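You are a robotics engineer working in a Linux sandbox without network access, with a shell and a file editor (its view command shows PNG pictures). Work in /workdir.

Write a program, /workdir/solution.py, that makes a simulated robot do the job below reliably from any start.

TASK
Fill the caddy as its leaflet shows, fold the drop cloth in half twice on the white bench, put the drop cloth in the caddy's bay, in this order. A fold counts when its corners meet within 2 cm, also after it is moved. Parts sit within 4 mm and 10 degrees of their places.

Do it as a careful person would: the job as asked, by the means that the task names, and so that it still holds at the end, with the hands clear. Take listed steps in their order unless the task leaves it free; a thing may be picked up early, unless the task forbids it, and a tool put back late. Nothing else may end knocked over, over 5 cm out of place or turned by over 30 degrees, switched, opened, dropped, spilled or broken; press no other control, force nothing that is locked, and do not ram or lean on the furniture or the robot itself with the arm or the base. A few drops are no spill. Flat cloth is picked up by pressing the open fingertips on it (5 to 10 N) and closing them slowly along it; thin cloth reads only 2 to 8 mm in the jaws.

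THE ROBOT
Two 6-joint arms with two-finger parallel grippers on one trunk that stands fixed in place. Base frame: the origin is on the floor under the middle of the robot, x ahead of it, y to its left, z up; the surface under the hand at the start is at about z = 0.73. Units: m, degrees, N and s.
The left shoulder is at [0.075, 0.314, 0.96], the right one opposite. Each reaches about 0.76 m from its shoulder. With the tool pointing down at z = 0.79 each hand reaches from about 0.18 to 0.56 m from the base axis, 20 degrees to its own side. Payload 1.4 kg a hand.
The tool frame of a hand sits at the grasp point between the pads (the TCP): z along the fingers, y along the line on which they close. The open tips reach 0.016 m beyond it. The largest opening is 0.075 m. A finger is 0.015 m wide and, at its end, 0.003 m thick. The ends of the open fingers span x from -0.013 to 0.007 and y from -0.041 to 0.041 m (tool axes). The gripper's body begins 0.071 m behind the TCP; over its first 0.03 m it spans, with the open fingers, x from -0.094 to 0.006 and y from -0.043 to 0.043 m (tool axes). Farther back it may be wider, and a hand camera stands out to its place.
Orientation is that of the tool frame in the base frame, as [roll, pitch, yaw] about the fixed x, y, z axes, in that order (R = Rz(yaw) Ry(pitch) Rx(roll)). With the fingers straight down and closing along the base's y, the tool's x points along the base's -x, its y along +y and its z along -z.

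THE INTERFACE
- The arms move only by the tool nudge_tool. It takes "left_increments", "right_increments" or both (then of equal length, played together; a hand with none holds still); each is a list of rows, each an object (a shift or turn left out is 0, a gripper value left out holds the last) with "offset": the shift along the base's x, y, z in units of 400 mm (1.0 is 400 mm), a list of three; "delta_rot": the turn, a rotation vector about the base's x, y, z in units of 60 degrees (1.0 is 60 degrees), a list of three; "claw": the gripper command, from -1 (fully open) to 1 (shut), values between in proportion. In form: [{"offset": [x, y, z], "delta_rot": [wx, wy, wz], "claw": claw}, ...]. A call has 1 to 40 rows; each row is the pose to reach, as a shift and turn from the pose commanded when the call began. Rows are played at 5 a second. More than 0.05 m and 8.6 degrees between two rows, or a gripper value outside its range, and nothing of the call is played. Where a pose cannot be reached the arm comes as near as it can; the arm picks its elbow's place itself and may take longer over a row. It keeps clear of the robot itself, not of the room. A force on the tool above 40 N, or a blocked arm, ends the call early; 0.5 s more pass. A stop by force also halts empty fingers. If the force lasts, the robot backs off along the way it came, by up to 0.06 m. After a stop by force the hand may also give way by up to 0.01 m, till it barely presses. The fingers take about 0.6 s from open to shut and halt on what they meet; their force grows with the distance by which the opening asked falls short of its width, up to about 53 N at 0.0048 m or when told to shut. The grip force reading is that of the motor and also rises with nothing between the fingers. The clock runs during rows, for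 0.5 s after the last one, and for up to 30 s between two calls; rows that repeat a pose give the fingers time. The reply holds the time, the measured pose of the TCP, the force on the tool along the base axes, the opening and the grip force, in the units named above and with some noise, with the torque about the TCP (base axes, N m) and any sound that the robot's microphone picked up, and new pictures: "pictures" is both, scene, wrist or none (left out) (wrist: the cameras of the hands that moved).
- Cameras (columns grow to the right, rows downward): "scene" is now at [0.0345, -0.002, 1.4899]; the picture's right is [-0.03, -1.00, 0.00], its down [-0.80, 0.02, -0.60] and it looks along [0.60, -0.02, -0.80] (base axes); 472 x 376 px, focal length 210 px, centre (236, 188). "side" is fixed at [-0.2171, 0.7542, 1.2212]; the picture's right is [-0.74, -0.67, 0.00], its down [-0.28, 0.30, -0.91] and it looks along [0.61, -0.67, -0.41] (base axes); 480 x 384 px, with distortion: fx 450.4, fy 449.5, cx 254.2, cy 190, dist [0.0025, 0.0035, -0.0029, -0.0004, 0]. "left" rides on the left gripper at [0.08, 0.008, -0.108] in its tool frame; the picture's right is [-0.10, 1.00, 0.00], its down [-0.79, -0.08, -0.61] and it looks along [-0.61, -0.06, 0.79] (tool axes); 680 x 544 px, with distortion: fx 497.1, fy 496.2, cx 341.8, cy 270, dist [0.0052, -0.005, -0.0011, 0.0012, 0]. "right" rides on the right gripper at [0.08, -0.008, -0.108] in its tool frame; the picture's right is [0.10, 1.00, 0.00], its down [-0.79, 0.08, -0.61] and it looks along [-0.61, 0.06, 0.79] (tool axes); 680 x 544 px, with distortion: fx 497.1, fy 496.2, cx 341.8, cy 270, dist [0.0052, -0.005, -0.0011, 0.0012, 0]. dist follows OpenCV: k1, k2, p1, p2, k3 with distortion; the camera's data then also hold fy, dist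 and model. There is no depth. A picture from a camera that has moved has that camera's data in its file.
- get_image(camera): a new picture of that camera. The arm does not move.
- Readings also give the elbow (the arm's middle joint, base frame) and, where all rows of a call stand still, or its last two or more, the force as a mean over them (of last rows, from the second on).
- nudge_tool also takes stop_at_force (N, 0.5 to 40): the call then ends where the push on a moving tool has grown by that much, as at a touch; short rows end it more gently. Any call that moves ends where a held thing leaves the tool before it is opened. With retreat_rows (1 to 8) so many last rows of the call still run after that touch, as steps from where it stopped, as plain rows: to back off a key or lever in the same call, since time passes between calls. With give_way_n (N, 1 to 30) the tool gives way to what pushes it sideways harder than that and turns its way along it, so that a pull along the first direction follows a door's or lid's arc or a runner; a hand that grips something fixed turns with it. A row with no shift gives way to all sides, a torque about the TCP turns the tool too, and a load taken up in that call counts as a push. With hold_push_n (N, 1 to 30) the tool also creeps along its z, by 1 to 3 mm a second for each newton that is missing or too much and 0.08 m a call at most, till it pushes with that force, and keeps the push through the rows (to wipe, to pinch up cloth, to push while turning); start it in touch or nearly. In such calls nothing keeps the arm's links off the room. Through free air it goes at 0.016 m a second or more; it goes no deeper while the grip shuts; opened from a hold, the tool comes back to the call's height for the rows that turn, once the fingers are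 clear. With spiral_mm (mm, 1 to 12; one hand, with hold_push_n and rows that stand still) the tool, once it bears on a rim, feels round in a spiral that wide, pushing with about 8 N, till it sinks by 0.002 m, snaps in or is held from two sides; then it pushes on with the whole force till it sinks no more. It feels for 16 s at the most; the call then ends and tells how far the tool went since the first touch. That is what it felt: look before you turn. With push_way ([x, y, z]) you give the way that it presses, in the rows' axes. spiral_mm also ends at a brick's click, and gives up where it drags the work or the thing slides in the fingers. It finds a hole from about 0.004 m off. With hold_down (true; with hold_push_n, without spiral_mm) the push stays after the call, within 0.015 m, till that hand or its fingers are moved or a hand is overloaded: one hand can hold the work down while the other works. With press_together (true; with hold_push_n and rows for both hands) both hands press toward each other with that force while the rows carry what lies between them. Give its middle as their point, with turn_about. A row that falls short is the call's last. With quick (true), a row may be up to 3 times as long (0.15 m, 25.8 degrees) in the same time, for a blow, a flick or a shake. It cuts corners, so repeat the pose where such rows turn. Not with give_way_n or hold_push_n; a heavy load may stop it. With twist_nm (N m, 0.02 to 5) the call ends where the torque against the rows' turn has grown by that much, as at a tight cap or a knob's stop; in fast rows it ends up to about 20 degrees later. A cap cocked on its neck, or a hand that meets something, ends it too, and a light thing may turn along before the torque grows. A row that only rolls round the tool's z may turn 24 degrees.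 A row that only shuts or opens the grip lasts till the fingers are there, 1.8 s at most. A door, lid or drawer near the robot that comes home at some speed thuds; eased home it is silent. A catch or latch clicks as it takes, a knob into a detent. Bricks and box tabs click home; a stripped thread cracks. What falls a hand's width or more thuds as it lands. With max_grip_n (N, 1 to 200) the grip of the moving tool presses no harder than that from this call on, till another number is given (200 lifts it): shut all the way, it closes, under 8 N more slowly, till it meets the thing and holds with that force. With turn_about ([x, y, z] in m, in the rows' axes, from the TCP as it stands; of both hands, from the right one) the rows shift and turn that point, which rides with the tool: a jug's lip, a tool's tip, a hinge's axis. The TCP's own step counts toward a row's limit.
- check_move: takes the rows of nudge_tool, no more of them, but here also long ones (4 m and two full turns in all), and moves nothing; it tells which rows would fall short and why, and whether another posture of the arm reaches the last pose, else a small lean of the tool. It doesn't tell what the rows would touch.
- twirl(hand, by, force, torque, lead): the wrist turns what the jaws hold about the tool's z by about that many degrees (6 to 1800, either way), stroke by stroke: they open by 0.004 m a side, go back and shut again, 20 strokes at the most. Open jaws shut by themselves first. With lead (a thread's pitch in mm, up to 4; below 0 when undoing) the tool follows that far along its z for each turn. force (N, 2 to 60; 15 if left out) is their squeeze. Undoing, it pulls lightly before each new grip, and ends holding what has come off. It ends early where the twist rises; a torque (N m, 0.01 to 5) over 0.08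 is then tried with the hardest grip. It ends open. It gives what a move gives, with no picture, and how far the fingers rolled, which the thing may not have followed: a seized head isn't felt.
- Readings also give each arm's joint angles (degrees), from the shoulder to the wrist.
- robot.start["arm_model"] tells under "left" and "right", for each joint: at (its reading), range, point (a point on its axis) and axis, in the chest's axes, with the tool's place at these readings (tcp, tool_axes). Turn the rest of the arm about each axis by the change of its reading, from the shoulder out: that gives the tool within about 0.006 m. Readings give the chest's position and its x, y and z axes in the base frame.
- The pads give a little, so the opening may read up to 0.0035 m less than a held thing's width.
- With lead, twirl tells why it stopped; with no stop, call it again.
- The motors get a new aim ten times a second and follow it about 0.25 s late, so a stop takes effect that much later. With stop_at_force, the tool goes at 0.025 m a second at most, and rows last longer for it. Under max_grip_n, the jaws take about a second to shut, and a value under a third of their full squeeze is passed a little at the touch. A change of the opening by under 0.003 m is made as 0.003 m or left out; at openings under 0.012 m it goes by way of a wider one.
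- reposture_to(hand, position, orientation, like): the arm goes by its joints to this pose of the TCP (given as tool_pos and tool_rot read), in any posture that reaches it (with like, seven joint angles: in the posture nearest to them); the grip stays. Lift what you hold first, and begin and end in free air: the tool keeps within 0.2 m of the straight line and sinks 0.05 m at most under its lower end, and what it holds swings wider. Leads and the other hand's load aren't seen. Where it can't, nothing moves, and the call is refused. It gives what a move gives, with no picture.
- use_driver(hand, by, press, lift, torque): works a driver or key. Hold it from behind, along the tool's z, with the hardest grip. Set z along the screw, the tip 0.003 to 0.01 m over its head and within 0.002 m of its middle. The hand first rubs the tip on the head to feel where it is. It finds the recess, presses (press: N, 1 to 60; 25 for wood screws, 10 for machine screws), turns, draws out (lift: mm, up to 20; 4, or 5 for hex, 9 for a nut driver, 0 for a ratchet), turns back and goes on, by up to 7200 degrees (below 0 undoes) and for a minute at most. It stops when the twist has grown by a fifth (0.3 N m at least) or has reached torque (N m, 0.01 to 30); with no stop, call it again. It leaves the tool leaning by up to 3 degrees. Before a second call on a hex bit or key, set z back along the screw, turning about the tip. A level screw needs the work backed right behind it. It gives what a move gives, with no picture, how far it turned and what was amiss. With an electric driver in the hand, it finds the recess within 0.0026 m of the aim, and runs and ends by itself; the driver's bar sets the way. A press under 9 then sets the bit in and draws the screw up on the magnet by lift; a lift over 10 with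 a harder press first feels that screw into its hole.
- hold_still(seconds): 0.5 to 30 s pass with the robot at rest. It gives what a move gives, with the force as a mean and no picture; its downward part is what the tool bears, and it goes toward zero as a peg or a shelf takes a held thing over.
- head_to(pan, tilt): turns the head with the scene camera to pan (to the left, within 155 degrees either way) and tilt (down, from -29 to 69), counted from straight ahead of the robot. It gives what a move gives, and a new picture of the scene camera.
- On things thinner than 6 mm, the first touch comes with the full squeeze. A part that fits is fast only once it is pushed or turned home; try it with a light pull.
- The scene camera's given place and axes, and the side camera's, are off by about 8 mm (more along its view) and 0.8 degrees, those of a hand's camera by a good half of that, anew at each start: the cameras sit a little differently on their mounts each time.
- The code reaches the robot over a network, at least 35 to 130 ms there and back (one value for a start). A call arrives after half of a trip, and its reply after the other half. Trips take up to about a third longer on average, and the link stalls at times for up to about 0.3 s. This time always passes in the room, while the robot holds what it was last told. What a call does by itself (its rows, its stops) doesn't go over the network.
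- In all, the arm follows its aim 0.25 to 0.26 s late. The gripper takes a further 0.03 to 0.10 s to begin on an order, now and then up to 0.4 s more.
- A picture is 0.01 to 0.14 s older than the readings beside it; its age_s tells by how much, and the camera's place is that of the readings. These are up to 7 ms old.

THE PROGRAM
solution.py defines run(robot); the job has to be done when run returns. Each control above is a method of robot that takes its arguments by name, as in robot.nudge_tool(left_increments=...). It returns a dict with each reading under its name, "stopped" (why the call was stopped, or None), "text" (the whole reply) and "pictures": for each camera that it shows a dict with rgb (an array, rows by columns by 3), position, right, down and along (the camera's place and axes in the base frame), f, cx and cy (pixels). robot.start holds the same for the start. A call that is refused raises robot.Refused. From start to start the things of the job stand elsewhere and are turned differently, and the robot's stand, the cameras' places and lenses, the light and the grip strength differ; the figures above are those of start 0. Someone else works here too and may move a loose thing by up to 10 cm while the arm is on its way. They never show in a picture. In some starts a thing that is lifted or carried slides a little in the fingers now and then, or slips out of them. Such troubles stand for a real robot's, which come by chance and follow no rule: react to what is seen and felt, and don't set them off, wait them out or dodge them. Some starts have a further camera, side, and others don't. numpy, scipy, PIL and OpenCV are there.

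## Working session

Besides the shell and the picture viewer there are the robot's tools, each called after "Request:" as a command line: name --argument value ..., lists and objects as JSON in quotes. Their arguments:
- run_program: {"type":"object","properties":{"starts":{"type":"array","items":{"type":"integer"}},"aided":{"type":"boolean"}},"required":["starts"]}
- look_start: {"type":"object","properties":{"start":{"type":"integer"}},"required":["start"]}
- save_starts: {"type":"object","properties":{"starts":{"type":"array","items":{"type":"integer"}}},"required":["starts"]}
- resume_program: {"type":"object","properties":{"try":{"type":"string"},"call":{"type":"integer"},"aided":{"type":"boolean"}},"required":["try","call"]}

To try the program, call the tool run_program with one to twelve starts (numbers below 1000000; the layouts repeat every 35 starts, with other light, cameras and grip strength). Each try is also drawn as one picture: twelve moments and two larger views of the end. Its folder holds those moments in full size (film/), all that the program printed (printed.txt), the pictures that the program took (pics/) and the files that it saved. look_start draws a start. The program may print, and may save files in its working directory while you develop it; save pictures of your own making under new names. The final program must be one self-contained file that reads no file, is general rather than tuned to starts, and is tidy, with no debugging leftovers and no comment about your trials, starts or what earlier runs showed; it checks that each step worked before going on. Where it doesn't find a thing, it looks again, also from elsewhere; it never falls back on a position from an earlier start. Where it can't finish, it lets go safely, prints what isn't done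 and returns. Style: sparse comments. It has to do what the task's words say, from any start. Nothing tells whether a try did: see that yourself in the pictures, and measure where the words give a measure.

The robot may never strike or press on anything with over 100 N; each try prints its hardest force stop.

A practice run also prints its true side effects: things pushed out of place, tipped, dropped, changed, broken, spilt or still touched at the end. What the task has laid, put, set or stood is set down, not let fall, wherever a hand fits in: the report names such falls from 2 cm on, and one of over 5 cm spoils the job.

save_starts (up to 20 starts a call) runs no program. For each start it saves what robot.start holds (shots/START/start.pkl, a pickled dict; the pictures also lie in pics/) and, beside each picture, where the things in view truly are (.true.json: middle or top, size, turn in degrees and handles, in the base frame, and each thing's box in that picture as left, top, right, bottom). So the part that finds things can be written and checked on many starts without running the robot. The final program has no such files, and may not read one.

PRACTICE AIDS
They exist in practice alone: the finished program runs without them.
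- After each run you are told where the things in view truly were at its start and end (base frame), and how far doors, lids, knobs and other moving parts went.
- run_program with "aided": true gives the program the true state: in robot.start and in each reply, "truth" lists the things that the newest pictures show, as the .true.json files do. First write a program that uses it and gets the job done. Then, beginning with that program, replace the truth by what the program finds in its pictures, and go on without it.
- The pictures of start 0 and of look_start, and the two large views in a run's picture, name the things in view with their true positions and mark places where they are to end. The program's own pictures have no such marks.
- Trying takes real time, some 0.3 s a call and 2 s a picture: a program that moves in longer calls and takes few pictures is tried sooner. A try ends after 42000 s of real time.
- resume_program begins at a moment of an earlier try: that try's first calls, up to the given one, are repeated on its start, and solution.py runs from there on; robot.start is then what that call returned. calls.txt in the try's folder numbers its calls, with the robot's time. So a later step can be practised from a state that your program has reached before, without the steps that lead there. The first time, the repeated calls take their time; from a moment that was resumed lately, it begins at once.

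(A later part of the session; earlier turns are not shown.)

```bash
cd /workdir && cat src/a_base.py src/b_arm.py src/p_cloth.py
```

```text
"""Fill the paint caddy, fold the drop cloth twice and lay it in the caddy's bay."""
from contextlib import contextmanager, suppress
from copy import copy
from functools import cache, reduce
from itertools import chain
from typing import NamedTuple

import cv2
import numpy as np
from numpy import cos, pi, radians, sin
from numpy.linalg import norm
from scipy import ndimage
from scipy.optimize import least_squares
from scipy.spatial.transform import Rotation

BENCH = 0.73
EAST, NORTH, UP = np.eye(3)
OPEN = 0.075


class Trouble(Exception):
    """A step could not be done."""


class Blocked(Trouble):
    """The arm did not get where it was sent."""


class Dropped(Exception):
    """What the hand held is gone."""


# ---------------------------------------------------------------- geometry

def turn(vector):
    return Rotation.from_rotvec(vector).as_matrix()


def turn_of(matrix):
    return Rotation.from_matrix(matrix).as_rotvec()


def about(axis, angle):
    angle = np.asarray(angle)[..., None, None]
    cross = np.cross(np.eye(3), axis)
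    return np.eye(3) + sin(angle) * cross + (1 - cos(angle)) * (cross @ cross)


def unit(v):
    return v / np.maximum(norm(v, axis=-1, keepdims=True), 1e-12)


def level(angle):
    """Horizontal unit vectors."""
    return np.stack([cos(angle), sin(angle), np.zeros_like(angle)], -1)


def bearing(v):
    return np.arctan2(v[..., 1], v[..., 0])


def wrap(angle):
    return (angle + pi) % (2 * pi) - pi


def at_height(point, z):
    return np.array([point[0], point[1], z])


def frame_along(axis, side):
    x = unit(np.cross(side, axis))
    return np.c_[x, np.cross(axis, x), axis]


def hand_frame(heading, pitch):
    """Fingers down, then leaning forward by pitch towards heading."""
    return about(UP, heading) @ about(NORTH, pi - pitch)


# -------------------------------------------------------------- kinematics

SHOULDER, UPPER_ARM, FOREARM, WRIST = np.array([[0.02, 0, 0.96], [0, 0, 0.264], [0.245, 0, 0.06], [0.074, 0, 0]])
TOOL_OFFSET = np.array([0.044, 0, 0.1663])
TOOL_AT_ZERO = about(NORTH, pi / 2)
JOINT_LOW = radians([-140, -88, -72, -88, -88, -118])
JOINT_HIGH = radians([140, 118, 85, 88, 88, 118])


def forward(base, q):
    """TCP, tool axes, and a point and an axis for each joint; for one or many postures."""
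    q = np.moveaxis(q, -1, 0)
    swing = about(UP, q[0])
    upper, fore, wrist = (swing @ about(NORTH, angle) for angle in np.cumsum(q[1:4], 0))
    R = wrist @ about(UP, q[4]) @ about(EAST, q[5]) @ TOOL_AT_ZERO
    zero = np.zeros_like(R[..., 0])
    points = base + np.cumsum([zero, swing @ SHOULDER, upper @ UPPER_ARM, fore @ FOREARM, wrist @ WRIST, zero], 0)
    axes = np.array([swing[..., 2], swing[..., 1], swing[..., 1], swing[..., 1], wrist[..., 2], R[..., 2]])
    return points[5] + R @ TOOL_OFFSET, R, points, axes


def inverse(base, p, R):
    """Joint angles for one or many tool poses; the elbow bends past its limit where the arm is too short."""
    centre = p - R @ TOOL_OFFSET - base
    swing = bearing(centre)
    M = about(UP, -swing) @ R @ TOOL_AT_ZERO.T
    dip = np.arctan2(-M[..., 2, 0], M[..., 0, 0])
    r = np.hypot(centre[..., 0], centre[..., 1]) - SHOULDER[0] - WRIST[0] * cos(dip)
    z = centre[..., 2] - SHOULDER[2] + WRIST[0] * sin(dip)
    upper, fore = norm(UPPER_ARM), norm(FOREARM)
    stretch = (r * r + z * z - upper ** 2 - fore ** 2) / (2 * upper * fore)
    bend = np.arccos(np.clip(stretch, -1, 1)) - np.sqrt(np.maximum(stretch - 1, 0))
    lift = np.arctan2(r, z) - np.arctan2(fore * sin(bend), upper + fore * cos(bend))
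    elbow = bend - np.arctan2(FOREARM[0], FOREARM[2])
    return np.stack([swing, lift, elbow, dip - lift - elbow, np.arcsin(np.clip(M[..., 1, 0], -1, 1)),
                     np.arctan2(-M[..., 1, 2], M[..., 1, 1])], -1)


def margins(q):
    return np.minimum(q - JOINT_LOW, JOINT_HIGH - q)


class Arm:
    """One arm: its calibration, and commands that lead each joint by its friction lag."""

    def __init__(self, name, start):
        self.name = name
        self.side = 1 if name == 'left' else -1
        self.base = np.array([0.06, 0.3 * self.side, 0])
        self.offsets, self.shift, self.tilt = np.zeros(6), np.zeros(3), np.zeros(3)
        self.read(start)
        self.aim = self.q.copy()
        self.opening = OPEN
        self.lag = np.stack([np.zeros(6), radians([0.25, 1.1, 0.8, 0.6, 0.7, 0.7])], 1)
        self.lag_cov = np.tile(np.diag(radians([0.3, 0.25]) ** 2), (6, 1, 1))
        camera = start['pictures'][name]
        p, R = forward(self.base, self.q)[:2]
        self.eye = R.T @ (camera['position'] - p), R.T @ camera_axes(camera)
        self.attempt, self.failures, self.shyness = None, [], 0

    @contextmanager
    def wary(self):
        """If the step fails, keep away from the pose that was attempted, and from the trunk if the arm was stopped."""
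        try:
            yield
        except Trouble as trouble:
            log('TROUBLE', trouble)  #D
            self.failures.append(self.attempt)
            self.shyness += 0.005 * isinstance(trouble, Blocked)

    def take_heart(self):
        self.failures, self.shyness = [], 0

    def read(self, reply):
        R = Rotation.from_euler('xyz', reply[self.name + '_tool_rot'], degrees=True).as_matrix()
        self.q = inverse(self.base, np.array(reply[self.name + '_tool_pos']), R)
        self.width = reply[self.name + '_width']
        self.force = np.array(reply[self.name + '_contact_force'])

    @property
    def mount(self):
        """The shift and turn by which the whole arm is off."""
        pivot, R = self.base + 0.96 * UP, turn(self.tilt + [0.002 * self.side, -0.015, 0])
        return pivot - R @ pivot + self.shift, R

    def chain(self, q=None):
        """Like forward, but as the arm truly stands."""
        origin, M = self.mount
        p, R, points, axes = forward(self.base, (self.q if q is None else q) + self.offsets)
        return p @ M.T + origin, M @ R, points @ M.T + origin, axes @ M.T

    def pose(self, q=None):
        return self.chain(q)[:2]

    def joints(self, p, R):
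        origin, M = self.mount
        return inverse(self.base, (p - origin) @ M, M.T @ R) - self.offsets

    def slack(self, p, R):
        """How far the joints stay from their limits, in radians; negative out of reach."""
        return margins(self.joints(p, R)).min(-1)

    def jacobian(self, point):
        """How a point that rides with the tool moves with each joint."""
        _, _, origins, axes = self.chain()
        return np.cross(axes, point - origins).T

    def raised(self, p, R, z):
        """The pose lifted to at least that height, and drawn in as far as the reach demands."""
        if z <= p[2]:
            return p, R
        points = at_height(p, z) - np.outer(np.arange(0, 0.15, 0.005), level(bearing(p - self.base)))
        return points[np.argmax(self.slack(points, R) > 0.03)], R

    def line(self, poses, start=None):
        """Joint path along straight lines through the poses."""
        q = self.q if start is None else start
        path, (p0, R0) = [q[None]], self.pose(q)
        for p, R in poses:
            w = turn_of(R @ R0.T)
            t = np.linspace(0, 1, 2 + int(max(norm(p - p0) / 0.01, norm(w) / 0.04)))[1:, None]
            path.append(self.joints(p0 + t * (p - p0), turn(t * w) @ R0))
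            p0, R0 = p, R
        return self.checked(np.vstack(path))

    def arc(self, pose, start=None):
        """Joint path that turns all joints evenly."""
        q, goal = self.q if start is None else start, self.joints(*pose)
        return self.checked(np.linspace(q, goal, 2 + int(np.abs(goal - q).max() / 0.03)))

    def checked(self, path):
        if (margins(path[1:]) + [0, 0, 0.2, 0, 0, 0]).min() < -0.07:
            raise Trouble(f'the {self.name} hand cannot reach')
        return path

    def effort(self, path):
        """Progress along a joint path, in rows at full speed."""
        p, R = forward(self.base, path)[:2]
        shifts, turns = norm(np.diff(p, axis=0), axis=1), norm(turn_of(R[1:] @ R[:-1].mT), axis=1)
        return np.r_[0, np.cumsum(np.maximum(shifts / 0.04, turns / 0.125) + 1e-6)]

    def lead(self, path):
        """Commands that drag the joints along the path."""
        middle, half = self.lag.T
        aims, aim, q = [], self.aim, self.q
        for goal in path:
            moving = np.abs(goal - q) > 0.08 * half + radians(0.02)
            aim = np.where(moving, goal + middle + half * np.sign(goal - q), aim)
            q = np.where(moving, goal, q)
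            aims.append(np.clip(aim, JOINT_LOW, JOINT_HIGH))
        return aims

    def learn(self, before, aims):
        """Update each joint's dead band from the lag that is left after a free move."""
        middle, half = self.lag.T
        q, way = before, np.zeros(6)
        for aim in aims:
            dragged = np.clip(q, aim - middle - half, aim - middle + half)
            way = np.where(np.abs(dragged - q) > 1e-4, np.sign(dragged - q), way)
            q = dragged
        for j in np.flatnonzero(way):
            h = np.array([1, way[j]])
            travel = min(np.abs(self.q - before).max(), 0.5)
            cov = self.lag_cov[j] + np.diag(radians([0.3, 0.15]) ** 2) * (travel + 0.02)
            gain = cov @ h / (h @ cov @ h + radians(0.15) ** 2)
            self.lag[j] += gain * (self.aim[j] - self.q[j] - h @ self.lag[j])
            self.lag_cov[j] = cov - np.outer(gain, h @ cov)
        self.lag[:, 1] = np.clip(self.lag[:, 1], radians(0.1), radians(2))
        self.lag[:, 0] = np.clip(self.lag[:, 0], *(self.aim - self.q + np.outer([-1.2, 1.2], self.lag[:, 1])))

    def forget_aim(self):
        """The robot has reset its command to about where the arm is."""
        self.aim = self.q.copy()
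        self.lag[:, 0] = 0
        self.lag_cov[:] = np.diag(radians([0.6, 0.1]) ** 2)


def camera_axes(picture):
    u, _, vt = np.linalg.svd(np.c_[picture['right'], picture['down'], picture['along']])
    return u @ vt


class Body:
    """Plays joint paths on the robot."""

    def __init__(self, robot):
        self.robot = robot
        self.left, self.right = self.arms = Arm('left', robot.start), Arm('right', robot.start)
        self.reply = robot.start

    def call(self, control, **arguments):
        self.reply = getattr(self.robot, control)(**arguments)
        for arm in self.arms:
            arm.read(self.reply)
        return self.reply

    def send(self, aims, openings=None, **options):
        """One call through the commanded joint angles; steps that are too long are split."""
        poses = {arm: [forward(arm.base, q)[:2] for q in [arm.aim, *aims[arm]]] for arm in aims}
        count = len(next(iter(aims.values())))
        widths = {arm: np.r_[arm.opening, np.broadcast_to((openings or {}).get(arm, arm.opening), count)] for arm in aims}
        rows = {arm: [] for arm in aims}
        for i in range(count):
            steps = {arm: (way[i + 1][0] - way[i][0], turn_of(way[i + 1][1] @ way[i][1].T)) for arm, way in poses.items()}
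            parts = 1 + int(max(max(norm(d) / 0.049, norm(w) / 0.147) for d, w in steps.values()))
            for arm, (d, w) in steps.items():
                p, R = poses[arm][i]
                rows[arm] += [(p + t * d, turn(t * w) @ R, widths[arm][i + 1]) for t in np.arange(1, parts + 1) / parts]
        origin = {arm: poses[arm][0] for arm in aims}
        total = len(next(iter(rows.values())))
        for first in range(0, total, 40):
            arguments = dict(options)
            if first + 40 < total:
                arguments.pop('pictures', None)
            for arm in aims:
                p0, R0 = origin[arm]
                arguments[arm.name + '_increments'] = [
                    {'offset': ((p - p0) / 0.4).tolist(), 'delta_rot': (turn_of(R @ R0.T) * 3 / pi).tolist(),
                     'claw': float(np.clip(1 - 2 * width / OPEN, -1, 1))} for p, R, width in rows[arm][first:first + 40]]
                origin[arm] = rows[arm][first:first + 40][-1][:2]
            reply = self.call('nudge_tool', **arguments)
            short = [arm for arm in aims if reply['stopped'] or f'{arm.name} hand out of reach' in reply['text']]
            for arm in aims:
                arm.aim, arm.opening = aims[arm][-1], widths[arm][-1]
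            for arm in short:
                arm.forget_aim()
            if short:
                return False
        return True

    def move(self, paths, speed=1.0, openings=None, free=True, rest=0, **options):
        """Run joint paths together, easing in and out. False if the robot stopped short."""
        efforts = {arm: arm.effort(path) for arm, path in paths.items()}
        length = max(effort[-1] for effort in efforts.values()) / speed
        pace = [1.0]
        while sum(pace) < length:
            i = np.arange(len(pace) + 1)
            pace = np.minimum(1, np.minimum(0.5 * (i + 1), 0.25 * 2.0 ** i[::-1]))
        t = np.r_[np.cumsum(pace) / sum(pace), np.ones(rest)]
        before = {arm: arm.q for arm in paths}
        aims = {arm: arm.lead(np.stack([np.interp(t * efforts[arm][-1], efforts[arm], joint) for joint in path.T], 1))
                for arm, path in paths.items()}
        done = self.send(aims, openings, **options)
        if done and free:
            for arm in paths:
                arm.learn(before[arm], aims[arm])
        return done

    def reach(self, goals, within=0.002, tries=3, speed=0.5, **options):
        """Straight to the goal poses, then correct what is left."""
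        for _ in range(tries):
            if not self.move({arm: arm.line([pose]) for arm, pose in goals.items()}, speed, **options):
                return False
            goals = {arm: (p, R) for arm, (p, R) in goals.items()
                     if norm(arm.pose()[0] - p) > within or norm(turn_of(arm.pose()[1] @ R.T)) > 10 * within}
            if not goals:
                break
        return True

    def inch(self, arm, *steps, free=True, **options):
        """Turn a few joints by these steps in turn, while their friction holds the others."""
        middle, half = arm.lag.T
        before, q, aims = arm.q, arm.q, []
        for step in steps:
            rows = 2 + int(np.abs(step).max() / 0.015)
            aims += list(q + middle + half * np.sign(step) + np.outer(np.arange(1, rows + 1) / rows, step))
            q = q + step
        done = self.send({arm: aims + aims[-1:]}, **options)
        if done and free:
            arm.learn(before, aims)
        return done

    def ease(self, *arms):
        """Stop pushing, without moving."""
        return self.send({arm: [arm.q + arm.lag[:, 0]] * 2 for arm in arms})

    def grip(self, openings, rows=1, **options):
        """Change the openings evenly over some rows while the arms stand still."""
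        ramps = {arm: np.linspace(min(arm.opening, arm.width) if width < arm.width else arm.width, width, rows + 1)[1:]
                 for arm, width in openings.items()}
        return self.send({arm: [arm.aim] * rows for arm in openings}, ramps, **options)


# ------------------------------------------------------------------- cloth

def attitude(heading, lean, towards=None):
    """A hand's heading, and the level vector by which its fingers lean."""
    return np.r_[heading, lean * level(heading if towards is None else towards)[:2]]


def attitude_of(R):
    lean = np.arccos(-R[2, 2]) * unit(R[:2, 2])
    return np.r_[bearing(-turn([-lean[1], lean[0], 0]) @ R[:, 0]), lean]


def tip_pose(tips, attitudes):
    """Tool poses whose fingertips rest on these points."""
    heading, x, y = np.moveaxis(attitudes, -1, 0)
    R = turn(np.stack([y, -x, 0 * x], -1)) @ hand_frame(heading, 0)
    return tips - R @ [0.001, 0, 0.0145] + UP * 0.0055 * np.abs(R[..., 2, :1]), R


def fit_attitudes(world, tips, wishes, weights, width, rolls=None):
    """Hand attitudes along the ways of the fingertips, as near to the wishes as reach and room allow.

    With rolls, the closing lines keep these slopes. Gives the poses and the worst shortfall in metres.
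    """
    arms, wish = list(tips), np.array(list(wishes.values()))
    spheres = hand_spheres(width)
    spheres = spheres[spheres[:, 2] < -0.01]

    def shortfalls(attitudes):
        poses = {arm: tip_pose(tips[arm], a) for arm, a in zip(arms, attitudes)}
        postures = {arm: arm.joints(*pose) for arm, pose in poses.items()}
        lacks = [0.025 - arms_gap(postures, width)] if len(arms) > 1 else []
        for arm, (p, R) in poses.items():
            lacks += [*(0.1 * (0.16 - margins(postures[arm]))).T, 0.016 - trunk_clearance(arm, spheres, p, R),
                      0.018 - world.clearance(spheres, p, R)]
        return np.maximum(lacks, 0), poses

    def residuals(x):
        attitudes = wish + (x - 10).reshape(wish.shape)
        lacks, poses = shortfalls(attitudes)
        slopes = [30 * (poses[arm][1][:, 2, 1] - roll) for arm, roll in (rolls or {}).items()]
        bends = 2 * np.diff(attitudes - wish, axis=1, prepend=(attitudes - wish)[:, :1])
        return np.vstack([150 * lacks, *slopes, *((attitudes - wish) * weights).mT, *bends.mT]).T.ravel()

    x = np.full(wish.size, 10.0)
    count = wish.shape[1]
    near = np.eye(count) + np.eye(count, k=-1)
    pattern = np.tile(np.kron(near, np.ones((len(residuals(x)) // count, 3))), len(arms))
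    x = least_squares(residuals, x, jac_sparsity=pattern, bounds=(8.9, 11.1), diff_step=1e-3, max_nfev=40, ftol=1e-3).x
    lacks, poses = shortfalls(wish + (x - 10).reshape(wish.shape))
    if lacks.max() > 0.004: log('   GAPS which', np.unravel_index(lacks.argmax(), lacks.shape), lacks.shape)  #D
    return poses, lacks.max()
```

```bash
cd /workdir && cat src/e_world.py src/f_hands.py dev/rec.py dev/fake.py dev/dryc.py dev/dc.sh dev/t_room.py
```

```text
# ----------------------------------------------------------- room to move

DEPTH = 0.018


class Part:
    """A paint pot (named by its colour) or a brush (numbered), maybe sunk in a hole."""

    def __init__(self, name, foot, axis=UP, sunk=0):
        self.name, self.foot, self.axis = name, np.array(foot, float), np.array(axis, float)
        self.is_pot, self.sunk = name in PAINTS, sunk
        self.radius, self.length = (0.015, 0.044) if self.is_pot else (0.007, 0.098)

    def __str__(self):
        return f'the {self.name} pot' if self.is_pot else f'brush {self.name + 1}'

    @property
    def upright(self):
        return self.axis[2] > 0.8

    @property
    def middle(self):
        return self.along(self.length / 2)

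    def along(self, distance):
        return self.foot + np.multiply.outer(distance, self.axis)

    def moved(self, p, R):
        return Part(self.name, R @ self.foot + p, R @ self.axis, self.sunk)

    def seen_from(self, p, R):
        return Part(self.name, (self.foot - p) @ R, self.axis @ R, self.sunk)

    def reversed(self):
        return Part(self.name, self.along(self.length), -self.axis)

    def levelled(self):
        """Exactly standing or lying, if it nearly is."""
        axis = unit(self.axis * ([0, 0, 1] if abs(self.axis[2]) > 0.99 else [1, 1, 0] if abs(self.axis[2]) < 0.1 else 1))
        return Part(self.name, self.middle - axis * self.length / 2, axis, self.sunk)

    def distance(self, points):
        return cylinder_distance(points - self.middle, self.axis, self.radius, self.length)

    def spheres(self):
        centres = self.along(np.linspace(self.radius, self.length - self.radius, int(self.length / self.radius)))
        return np.c_[centres, np.full(len(centres), 1.1 * self.radius)]


def outside(*excesses):
    return np.sqrt(sum(np.maximum(e, 0) ** 2 for e in excesses)) + np.minimum(reduce(np.maximum, excesses), 0)


def box_distance(points, low, high):
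    return outside(*(np.maximum(a - x, x - b) for x, a, b in zip(np.moveaxis(points, -1, 0), low, high)))


def cylinder_distance(offsets, axis, radius, length):
    axial = offsets @ axis
    radial = np.sqrt(np.abs(np.einsum('...i,...i', offsets, offsets) - axial ** 2))
    return outside(radial - radius, np.abs(axial) - length / 2)


@cache
def hand_spheres(width):
    """The hand as spheres (x, y, z, radius) in the tool frame."""
    spheres = [(80, 0, -108, 24), (45, 0, -125, 14), (-44, 0, -120, 34), (-44, 0, -165, 42)]
    spheres += [(x, y, -86, 17) for x in (-79, -55, -31, -8) for y in (-42, -14, 14, 42)]
    for z, front, thick in ((15, -5, 3), (8, -10, 4.5), (0, -17, 5.5), (-8, -24, 7), (-17, -32, 9), (-28, -42, 14),
                            (-40, -53, 19), (-52, -66, 24), (-64, -82, 24)):
        pad = [(x, 0) for x in np.linspace(front, 6.5, 2 + int(-front / 11))]
        back = [(6.5, thick), (front / 2, 0.7 * thick), (front, 0.3 * thick)]
        spheres += [(x, side * (500 * width + y), z, 0.5) for x, y in pad + back for side in (1, -1)]
    return np.array(spheres) / 1000


def placed(spheres, p, R):
    return spheres[:, :3] @ R.mT + p[..., None, :]


class World:
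    """What is known about the bench."""

    def __init__(self, caddy, board, sheet, arms=()):
        self.arms = arms
        self.caddy, self.board, self.sheet = self.landmarks = caddy, board, sheet
        self.parts = {i: self.brush_at_home(i) for i in range(3)}
        self.done = set()

    def brush_at_home(self, i):
        return Part(i, self.board.world([0.052 * (i - 1), 0.105, Board.TOP]), sunk=DEPTH)

    def seat(self, name):
        """The part as it is to sit in the caddy."""
        return Part(name, self.caddy.world([*Caddy.HOLES[name][:2], Caddy.FLOOR]), sunk=DEPTH)

    def regions(self, points):
        """Which points lie over the bench, the cloth, the board and the caddy."""
        sheet, board, caddy = (mark.local(points)[..., :2] for mark in (self.sheet, self.board, self.caddy))
        bench = (np.abs(points[..., 0] - self.sheet.place[0]) < 0.27) & (np.abs(points[..., 1] + 0.1) < 0.7)
        return bench, *((np.abs(at) < half).all(-1) for at, half in ((sheet, Sheet.HALF), (board, (0.075, 0.145)), (caddy, (0.105, 0.188))))

    def floor(self, points):
        bench, sheet, board, caddy = self.regions(points)
        block = caddy & (self.caddy.local(points)[..., 1] < -0.078)
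        return BENCH + np.select([block, caddy, board, sheet, bench], [Caddy.TOP, Caddy.FLOOR, Board.TOP, 0.001, 0], np.nan)

    def albedo(self, points):
        """The colour of the ground as a multiple of the bench's."""
        bench, sheet, board, caddy = (region[..., None] for region in self.regions(points))
        bench = bench & (points[..., 1:2] < self.board.place[1] + 0.15)
        return np.select([caddy, board, sheet, bench], np.array(
            [(0.8, 0.69, 0.53), (0.77, 0.63, 0.44), (1.22, 1.19, 1.11), (1, 1, 1)]), np.nan)

    def distance(self, points, skip=()):
        """From points to the nearest thing other than the bench top; exact up to some centimetres."""
        def near(centre, radius):
            return box_distance(centre, low, high) < radius + 0.07

        flat = points.reshape(-1, 3).T.copy()
        low, high = flat.min(1, initial=9), flat.max(1, initial=-9)
        sheet = self.sheet.local(points)
        gaps = [np.maximum(0.82 * (Sheet.HALF[0] + 0.02 + 0.7 * sheet[..., 2] - sheet[..., 0]), np.abs(sheet[..., 1] + 0.03) - 0.27)]
        if near(self.caddy.frame[0], 0.215):
            at = self.caddy.local(points)
            gaps += [np.maximum(box_distance(at, (-0.105, -0.078, -1), (0.105, 0.188, Caddy.RIM)),
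                                -box_distance(at, (-0.1, -0.073, Caddy.FLOOR), (0.1, 0.183, 1))),
                     box_distance(at, (-0.105, -0.188, -1), (0.105, -0.078, Caddy.TOP))]
        if near(self.board.frame[0], 0.165):
            at = self.board.local(points)
            gaps += [box_distance(at, (-0.075, -0.145, -1), (0.075, 0.145, Board.TOP)),
                     box_distance(at, (-0.067, 0.09, -1), (0.067, 0.12, 0.03))]
        gaps += [part.distance(points) for name, part in self.parts.items() if name not in skip and near(part.middle, 0.03)]
        return reduce(np.minimum, gaps)

    def clearance(self, spheres, p, R, skip=()):
        points = placed(spheres, p, R)
        return (np.minimum(self.distance(points, skip), points[..., 2] - BENCH + 0.004) - spheres[:, 3]).min(-1)


def arm_spheres(posture, width):
    """Centres and radii of spheres that cover an arm, for one or many postures."""
    p, R, (_, shoulder, elbow, knuckle, wrist, _), axes = posture
    knob = elbow + 0.06 * unit(np.cross(knuckle - elbow, axes[2]))
    links = [(a + t * (b - a), r) for a, b, r in ((shoulder, elbow, 0.04), (knob, knuckle, 0.035)) for t in (0.2, 0.4, 0.6, 0.8)]
    links += [(elbow, 0.055), (knob, 0.048), (knuckle, 0.045), (wrist, 0.04), (wrist + 0.06 * axes[4], 0.038)]
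    hand = hand_spheres(width)
    hand = hand[(hand[:, 3] > 0.01) | (np.arange(len(hand)) % 7 == 0)]
    centres = np.concatenate([np.stack([centre for centre, _ in links], -2), placed(hand, p, R)], -2)
    return centres, np.r_[[r for _, r in links], hand[:, 3]]


def arms_gap(postures, width):
    """Room between the arms: the lesser of the true one and the one that the robot reckons with."""
    gaps = []
    for true in (0, 1):
        (a, ra), (b, rb) = (arm_spheres(arm.chain(q) if true else forward(arm.base, q), width) for arm, q in postures.items())
        squares = (a * a).sum(-1)[..., None] + (b * b).sum(-1)[..., None, :] - 2 * a @ b.mT
        gaps.append((np.sqrt(np.abs(squares)) - ra[:, None] - rb).min((-1, -2)))
    return np.minimum(*gaps)


def trunk_clearance(arm, spheres, p, R):
    """Distance to the robot's own trunk: the lesser of the true one and the one that the robot reckons with."""
    points = np.array([placed(spheres, p, R) + 0.004 * EAST, placed(spheres, *forward(arm.base, arm.joints(p, R))[:2])])
    plate = box_distance(points, (-1, -0.405, 0.79), (0.167, 0.405, 0.86))
    shoulder = cylinder_distance(points - arm.base - 1.05 * UP, UP, 0.09, 0.4)
    return (np.minimum(plate, shoulder) - spheres[:, 3]).min((0, -1)) - arm.shyness


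class Worker(Body):
    """Moves about the bench and looks at it."""

    def __init__(self, robot):
        super().__init__(robot)
        self.world = None

    def picture(self, arm):
        """What the arm's camera shows now."""
        pictures = self.reply.get('pictures') or {}
        if arm.name not in pictures:
            pictures = self.robot.get_image(camera=arm.name)['pictures']
        return View(pictures[arm.name], arm).hide_gripper()

    def parking(self, arm):
        out = radians(72) * arm.side
        return at_height(arm.base + 0.33 * level(out), 0.98), hand_frame(out, 0.1)

    def route(self, arm, pose, load=None, start=None):
        """The lowest joint path to the pose that keeps clear of everything."""
        spheres = hand_spheres(max(arm.opening, arm.width))
        spheres = spheres if load is None else np.vstack([spheres, load.spheres()])
        skip = () if load is None else (load.name,)
        start = arm.q if start is None else start
        ends = arm.pose(start), pose
        best = -1, None
        for z in np.arange(min(ends[0][0][2], pose[0][2]), 1.02, 0.025):
            over = [arm.raised(p, R, z) for p, R in ends]
            try:
                rise = arm.line(over[:1], start)
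                across = arm.arc(over[1], rise[-1])
                path = np.vstack([rise, across, arm.line([pose], across[-1])])
            except Trouble:
                continue
            p, R = arm.pose(path)
            wanted = np.minimum(0.02, 0.25 * np.minimum(norm(p - p[0], axis=1), norm(p - p[-1], axis=1)))
            margins = self.world.clearance(spheres, p, R, skip) - wanted, 4 * (trunk_clearance(arm, spheres, p, R) - 0.4 * wanted)
            margin = min(m.min() - min(0, m[0], m[-1]) for m in margins)
            best = max(best, (margin, path), key=lambda option: option[0])
            if margin >= -0.001:
                break
        if best[0] < -0.015:
            raise Trouble(f'no free way for the {arm.name} hand')
        return best[1]

    def travel(self, goals, load=None, speed=1.0, **options):
        paths = {arm: self.route(arm, pose, load) for arm, pose in goals.items()}
        for idle in set(self.arms) - set(goals):
            if arms_gap({**paths, idle: idle.q}, OPEN).min() < 0.06:
                self.move({idle: self.route(idle, self.parking(idle))})
        self.move(paths, speed, **options)
        for arm, (p, _) in goals.items():
            if norm(arm.pose()[0] - p) > 0.03:
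                raise Blocked(f'the {arm.name} hand was stopped on its way')

    def park(self, *arms):
        away = {arm: self.parking(arm) for arm in arms if norm(arm.pose()[0] - self.parking(arm)[0]) > 0.05}
        if away:
            self.travel(away)

    def viewpoint(self, arm, target, distance, swing, pitch, lowest=0.9, row=130):
        """The usable pose nearest to one that shows target in that row, swing degrees off the arm's direction."""
        swings, pitches, distances = (a.ravel() for a in np.meshgrid(
            np.arange(-60, 61, 15), np.arange(-25, 46, 10), np.arange(-0.09, 0.16, 0.03)))
        R = hand_frame(bearing(target - arm.base) + radians(swing + swings), radians(pitches))
        ray = R @ arm.eye[1] @ unit(np.array([0, (row - 270) / 497, 1]))
        p = target - ray * (distance + distances)[:, None] - R @ arm.eye[0]
        cost = np.abs(swings) / 30 + np.abs(pitches - pitch) / 20 + np.abs(distances) / 0.05
        cost += 100 * ((arm.slack(p, R) < 0.08) | (p[:, 2] < lowest) | (trunk_clearance(arm, hand_spheres(OPEN), p, R) < 0.02))
        cost += 100 * (self.world.clearance(hand_spheres(OPEN), p, R) < 0.03) + 100 * (np.abs(bearing(p - arm.base)) > 1.6)
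        best = cost.argmin()
        return (p[best], R[best]) if cost[best] < 100 else None

    def overview(self):
        """Rough places of caddy, board and cloth from the head camera."""
        self.move({arm: arm.arc(self.parking(arm)) for arm in self.arms}, openings={arm: OPEN for arm in self.arms})
        for pan, tilt in ((0, 56), (-12, 50), (12, 62)):
            view = View(self.call('head_to', pan=pan, tilt=tilt)['pictures']['scene'])
            found = [find_landmark(Caddy([0.47, -0.35, 0]), view, radians(np.arange(0, 360, 6))),
                     find_landmark(Board([0.42, 0.28, 0]), view, radians(np.arange(-180, 0, 6))),
                     find_landmark(Sheet([0.45, 0.05, 0]), view, radians(np.arange(-24, 25, 4)))]
            if min(share for _, share in found) > 0.35:
                return World(*(mark for mark, _ in found), self.arms)
        raise Trouble('caddy, board and cloth were not all found')

    def look_down(self):
        """Pictures of the landmarks from high up and from many sides, with the postures."""
        world = self.world
        holes, board, sheet = world.caddy.world([0, -0.12, 0.02]), world.board.frame[0], world.sheet
        wishes = {self.left: [(board + [-0.06, 0, 0], 0.42, 0, -15), (board + [-0.14, 0.02, 0], 0.36, 10, -25),
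                              (board + [0.03, 0.03, 0], 0.36, 50, -5), (board + [0.17, 0.02, 0], 0.36, 0, -15),
                              (board + [0.13, 0, 0], 0.32, -50, 5), (board + [0.1, -0.03, 0], 0.3, 30, 25),
                              (sheet.world([0.08, 0.05, 0]), 0.34, 0, 25), (sheet.world([-0.13, 0.12, 0]), 0.33, -30, 5)],
                  self.right: [(holes, 0.36, 0, -5), (holes, 0.26, -45, 5), (holes, 0.22, 0, 35), (holes, 0.24, 45, 15),
                               (sheet.world([-0.1, -0.08, 0]), 0.33, 20, 5), (sheet.world([0.1, -0.08, 0]), 0.32, -20, 25),
                               (holes, 0.2, 15, -15), (world.caddy.frame[0], 0.36, -15, 15)]}
        shots = {arm: [] for arm in self.arms}
        for pair in zip(*wishes.values()):
            goals = {arm: self.viewpoint(arm, *wish) or self.parking(arm) for arm, wish in zip(wishes, pair)}
            if goals[self.left][0][1] - goals[self.right][0][1] < 0.25:
                goals[self.right] = self.parking(self.right)
            self.move({arm: arm.arc(pose) for arm, pose in goals.items()}, rest=1, pictures='wrist')
            for arm in goals:
                shots[arm].append((self.reply['pictures'][arm.name], arm.q))
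        return shots

    def look_across(self):
        """Low pictures from where each arm reaches over to the other's side."""
        world, views = self.world, []
        for arm, mark in ((self.right, world.board), (self.left, world.caddy)):
            for x, y, pitch, swing in ((0.3, 0.02, 0.4, 0.4), (0.35, 0.08, 0.6, 0)):
                p = np.array([x, 0.5 * world.sheet.place[1] - 0.02 - y * arm.side, 0.875])
                heading = bearing(p - arm.base)
                heading += np.clip(wrap(bearing(mark.frame[0] - p) - heading), -swing, swing)
                with suppress(Trouble):
                    self.travel({arm: (p, hand_frame(heading, pitch))}, rest=1, pictures='wrist')
                    views.append(self.picture(arm))
        return views

    def refine(self, sightings, views):
        """Adjust all to these sightings, and then to ever closer ones in the views."""
        world = self.world
        for scale in (20, 6, 2):
            adjust(sightings, self.arms, world.landmarks, scale)
        for reach in (5, 3, 2):
            sightings = [s for view in views for s in sight(view, world.landmarks, reach)]
            adjust(sightings, self.arms, world.landmarks, reach / 4)
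        world.parts = {i: world.brush_at_home(i) for i in range(3)}
        return sightings

    def survey(self):
        """Calibrate both arms on the landmarks. Gives the left hand's pictures from above."""
        world, views, sightings = self.world, [], []
        for (arm, shots), mark in zip(self.look_down().items(), (world.board, world.caddy)):
            if not calibrate_eye(arm, [picture for picture, _ in shots]):
                raise Trouble(f'the {arm.name} camera does not show its fingers')
            own = [View(picture, arm, q).hide_gripper() for picture, q in shots]
            if calibrate_arm(arm, own, mark) < 150:
                raise Trouble(f'the {arm.name} camera does not show its landmark')
            sheet = sweep(world.sheet, own, 0.04, 0.004, radians(np.arange(-4, 5)), 4)[0][1]
            sightings += [s for view in own for s in sight(view, [mark])]
            sightings += [(view, world.sheet, *rest) for view in own for _, _, *rest in sight(view, [sheet], 5)]
            views += own
        sightings = self.refine(sightings, views)
        low = [view for view in self.look_across() if lock_on(view, world.landmarks, 35)]
        log('low views', len(low))  #D
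        self.refine(sightings + [s for view in low for s in sight(view, world.landmarks)], views + low)
        return [view for view in views if view.arm is self.left]


# ---- development harness (not part of the final program)
import os, pickle, time, traceback
np.set_printoptions(precision=4, suppress=True, linewidth=170)
START = int(os.getcwd().split('start')[-1]) if 'start' in os.getcwd() else -1
_LOG = None; LIMIT = 1e9
def log(*a):
    global _LOG
    if _LOG is None: _LOG = open('log.txt', 'w') if START >= 0 else __import__('sys').stdout
    print(*a, file=_LOG, flush=True)
class Recorder:
    def __init__(s, robot):
        s._r = robot; s.start = robot.start; s.Refused = robot.Refused; s.n = 0
        s.f = open('calls.pkl', 'wb'); s._dump('start', {}, robot.start); s.truth = {}; s._truth(robot.start)
    def _truth(s, r):
        t = r.get('truth') or []
        if isinstance(t, dict): t = t.get('things', [])
        if t: s.fresh = t
        for x in t: s.truth[x['name']] = x
    def _dump(s, name, k, r):
        r = dict(r)
        if r.get('pictures'): r['pictures'] = {c: {**p, 'rgb': cv2.imencode('.png', np.asarray(p['rgb']), [cv2.IMWRITE_PNG_COMPRESSION, 1])[1]} for c, p in r['pictures'].items()}
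        pickle.dump((name, k, r), s.f); s.f.flush()
    def __getattr__(s, name):
        def call(**k):
            r = getattr(s._r, name)(**k); s.n += 1; s._dump(name, k, r); s._truth(r)
            if r.get('time', 0) > LIMIT: raise TimeoutError
            return r
        return call
def state_of(w):
    return dict(arms=[{k: v for k, v in a.__dict__.items()} for a in w.arms], marks=[m.place for m in (w.world.caddy, w.world.board, w.world.sheet)],
                parts={k: (p.foot, p.axis) for k, p in w.world.parts.items()}, done=w.world.done)
def dump_state(w, name='state'):
    pickle.dump(state_of(w), open(f'{name}.pkl', 'wb')); log('state', name, 'after call', w.robot.n)
def load_state(cls, robot, path):
    d = pickle.load(open(path, 'rb')); w = cls.__new__(cls); w.robot = robot; w.reply = robot.start; w.sightings = []
    w.left, w.right = w.arms = Arm.__new__(Arm), Arm.__new__(Arm)
    for a, s in zip(w.arms, d['arms']): a.__dict__.update({'tilt': np.array([-.002 * s['side'], .015, 0]), 'attempt': None, 'failures': [], 'shyness': 0, **s})
    w.world = World(*(k(p) for k, p in zip((Caddy, Board, Sheet), d['marks'])), w.arms)
    w.world.parts = {k: Part(k, *v) for k, v in d['parts'].items()}; w.world.done = d['done']
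    return w
def corners_now(w, cams=('scene', 'side')):
    for c in cams:
        try: w.robot.get_image(camera=c)
        except Exception: pass
    t = w.robot.truth.get('drop cloth', {}); return np.array(t.get('own_corners', np.zeros((4, 3)))), t.get('top_z'), t.get('lies_open')
def note(w, tag, *arms):
    for a in arms or w.arms:
        p, R = a.pose(); log(w.robot.n, tag, a.name, 'p', p, 'pitch %.1f' % np.degrees(np.arccos(-R[2, 2])), 'F', a.force, 'w %.4f g %.1f' % (a.width, w.reply[a.name + '_grip_force']), 'stop', w.reply['stopped'])
STIFF = np.array([80, 80, 80, 10, 10, 10.])
def push_aim(a, F):
    p, R, o, ax = forward(a.base, a.q + a.offsets); tau = np.cross(ax, p + R[:, 2] * .014 - o) @ F
    return a.q + a.lag[:, 0] + tau / STIFF + a.lag[:, 1] * np.clip(tau / STIFF / a.lag[:, 1], -1, 1)
def fresh_state(cls, robot):
    w = load_state(cls, robot, f'/workdir/states/s{START}.pkl')
    for a in w.arms:
        a.read(robot.start); a.forget_aim(); a.opening = OPEN; a.lag[:, 1] = radians([0.25, 1.1, 0.8, 0.6, 0.7, 0.7])
    if type(robot).__name__ == 'Fake': robot.arms = {a.name: a for a in w.arms}
    return w
# ideal robot for dry runs of a driver: exec after lib.py
class Fake:
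    class Refused(Exception): pass
    def __init__(s, start):
        s.start = shot(start); s.r = {k: v for k, v in s.start.items()}; s.t = 0; s.n = 0
        s.pose = {h: (np.array(s.r[h + '_tool_pos']), Rotation.from_euler('xyz', s.r[h + '_tool_rot'], degrees=True).as_matrix()) for h in ('left', 'right')}
        s.truth = {t['name']: t for t in truth(start)}; s.fresh = truth(start)
    def floor(s, h, p, R):
        a = getattr(s, 'arms', {}).get(h)
        if a is None: return 0
        p, R = a.pose(inverse(a.base, p, R)); return BENCH + .001 - (p + R @ [0, 0, .0145])[2]
    def nudge_tool(s, **k):
        for h in ('left', 'right'):
            rows = k.get(h + '_increments')
            if rows:
                p, R = s.pose[h]; r = rows[-1]; s.pose[h] = p, R = p + .4 * np.array(r['offset']), turn(np.array(r['delta_rot']) * pi / 3) @ R
                s.r[h + '_tool_pos'] = p + UP * max(0, s.floor(h, p, R)); s.r[h + '_tool_rot'] = Rotation.from_matrix(R).as_euler('xyz', degrees=True); s.r[h + '_width'] = max(.003, (1 - r['claw']) / 2 * OPEN); n = len(rows)
        s.t += n * .2 + .6; s.n += 1
        return {**s.r, 'time': s.t, 'stopped': None, 'text': ''}
    def __getattr__(s, name):
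        if name.startswith('_'): raise AttributeError(name)
        return lambda **k: {**s.r, 'time': s.t, 'stopped': None, 'text': ''}
# dry run of a cloth driver with an ideal robot: dryc.py driver start...
exec(open('/workdir/dev/lib.py').read());exec(open('/workdir/dev/fake.py').read());exec(open('/workdir/dev/rec.py').read())
class Recorder:
    def __new__(c,r):return r
exec(open(f'/workdir/dev/{sys.argv[1]}.py').read())
Arm.learn=lambda *a:None
def log(*a):
    s=' '.join(map(str,a))
    if os.environ.get('V') or any(k in s for k in ('Trac','real','lean got','bay cost')) or ('GAPS' in s and 'GAPS 0.000' not in s):print(s[-400:] if 'Trac' in s else s[:150])
def note(*a):pass
for START in map(int,sys.argv[2:]):
    print('--',START);run(Fake(START))
#!/bin/bash
# dc.sh driver : dry run of a cloth driver on ten starts
cd /workdir; export OMP_NUM_THREADS=1
timeout 550 python dev/dryc.py $1 ${A:-1 2 3 5 6} > /tmp/a.txt 2>&1 & timeout 550 python dev/dryc.py $1 ${B:-7 9 12 13 16} > /tmp/b.txt 2>&1; wait
cat /tmp/a.txt /tmp/b.txt | sed 's/K moved.*//' | grep -v "GAPS 0.00[0-3]" | grep -v '^ *File\|^ *[~^]\|^Trace\|^$' | grep -v '>> \(hem\|S \|up\|change\|REL\|hang\|over\|laid\|in bay\|FOLD\|BAY\|lifted\|traced\|HELD\)' | tr -s ' ' | tr '\n' ';' | sed 's/--/\n--/g; s/>> lean got//g'
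exec(open('/workdir/dev/plan_view.py').read().split("if __name__")[0])
arms,_=arms_from(1)
for a in arms.values(): a.offsets[:]=0;a.shift[:]=0;a.tilt=np.array([-.002*a.side,.015,0])
a=arms['right']
for s in range(20):
    w=World(*true_marks(s));w.parts={n:w.seat(n) for n in Caddy.HOLES};out=[]
    edge=w.sheet.place[0]-.24;ax=max(.27,edge+.025)
    for dd in (90,70,50):
        d=level(radians(dd));n=np.cross(UP,d);best=None
        for lean in (50,40):
          for ky in np.arange(-.22,.15,.01):
            K=np.array([ax+.185*sin(radians(dd)),ky,BENCH]);ok=False
            for off in (0,-15,15,-30,30):
                u=level(radians(dd+off));side=np.cross(UP,u);op=.055
                lift=op/2*(sin(radians(lean))*UP+cos(radians(lean))*u)+.004*UP
                tips=np.array([K+.07*n-.012*d+.01*UP,K+.07*n+.02*d,K+.025*n+.02*d])+lift
                p,R=tip_pose(tips,np.array([attitude(bearing(-side),radians(lean),bearing(u))]*3))
                sp=hand_spheres(op);sp=sp[sp[:,2]<-.01];q=a.joints(p,R);c,r=arm_spheres(a.chain(q),op)
                gap=min(w.clearance(sp,p,R).min(),(w.distance(c)-r).min(),trunk_clearance(a,sp,p,R).min())
                if gap>.012 and margins(q).min()>.05 and w.distance(K+np.outer([0,.1,.2,.294],d)+.01*UP-.03*n).min()>.015: ok=True;break
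            if ok:break
          g=K+np.linspace(0,.294,30)[:,None,None]*d+np.linspace(0,.19,20)[:,None]*n
          out.append('%4d %3d%% %3d'%(1000*ky,100*w.regions(g)[2].mean(),off))
    print('%2d edge %.2f |'%(s,edge),' | '.join(out))
```

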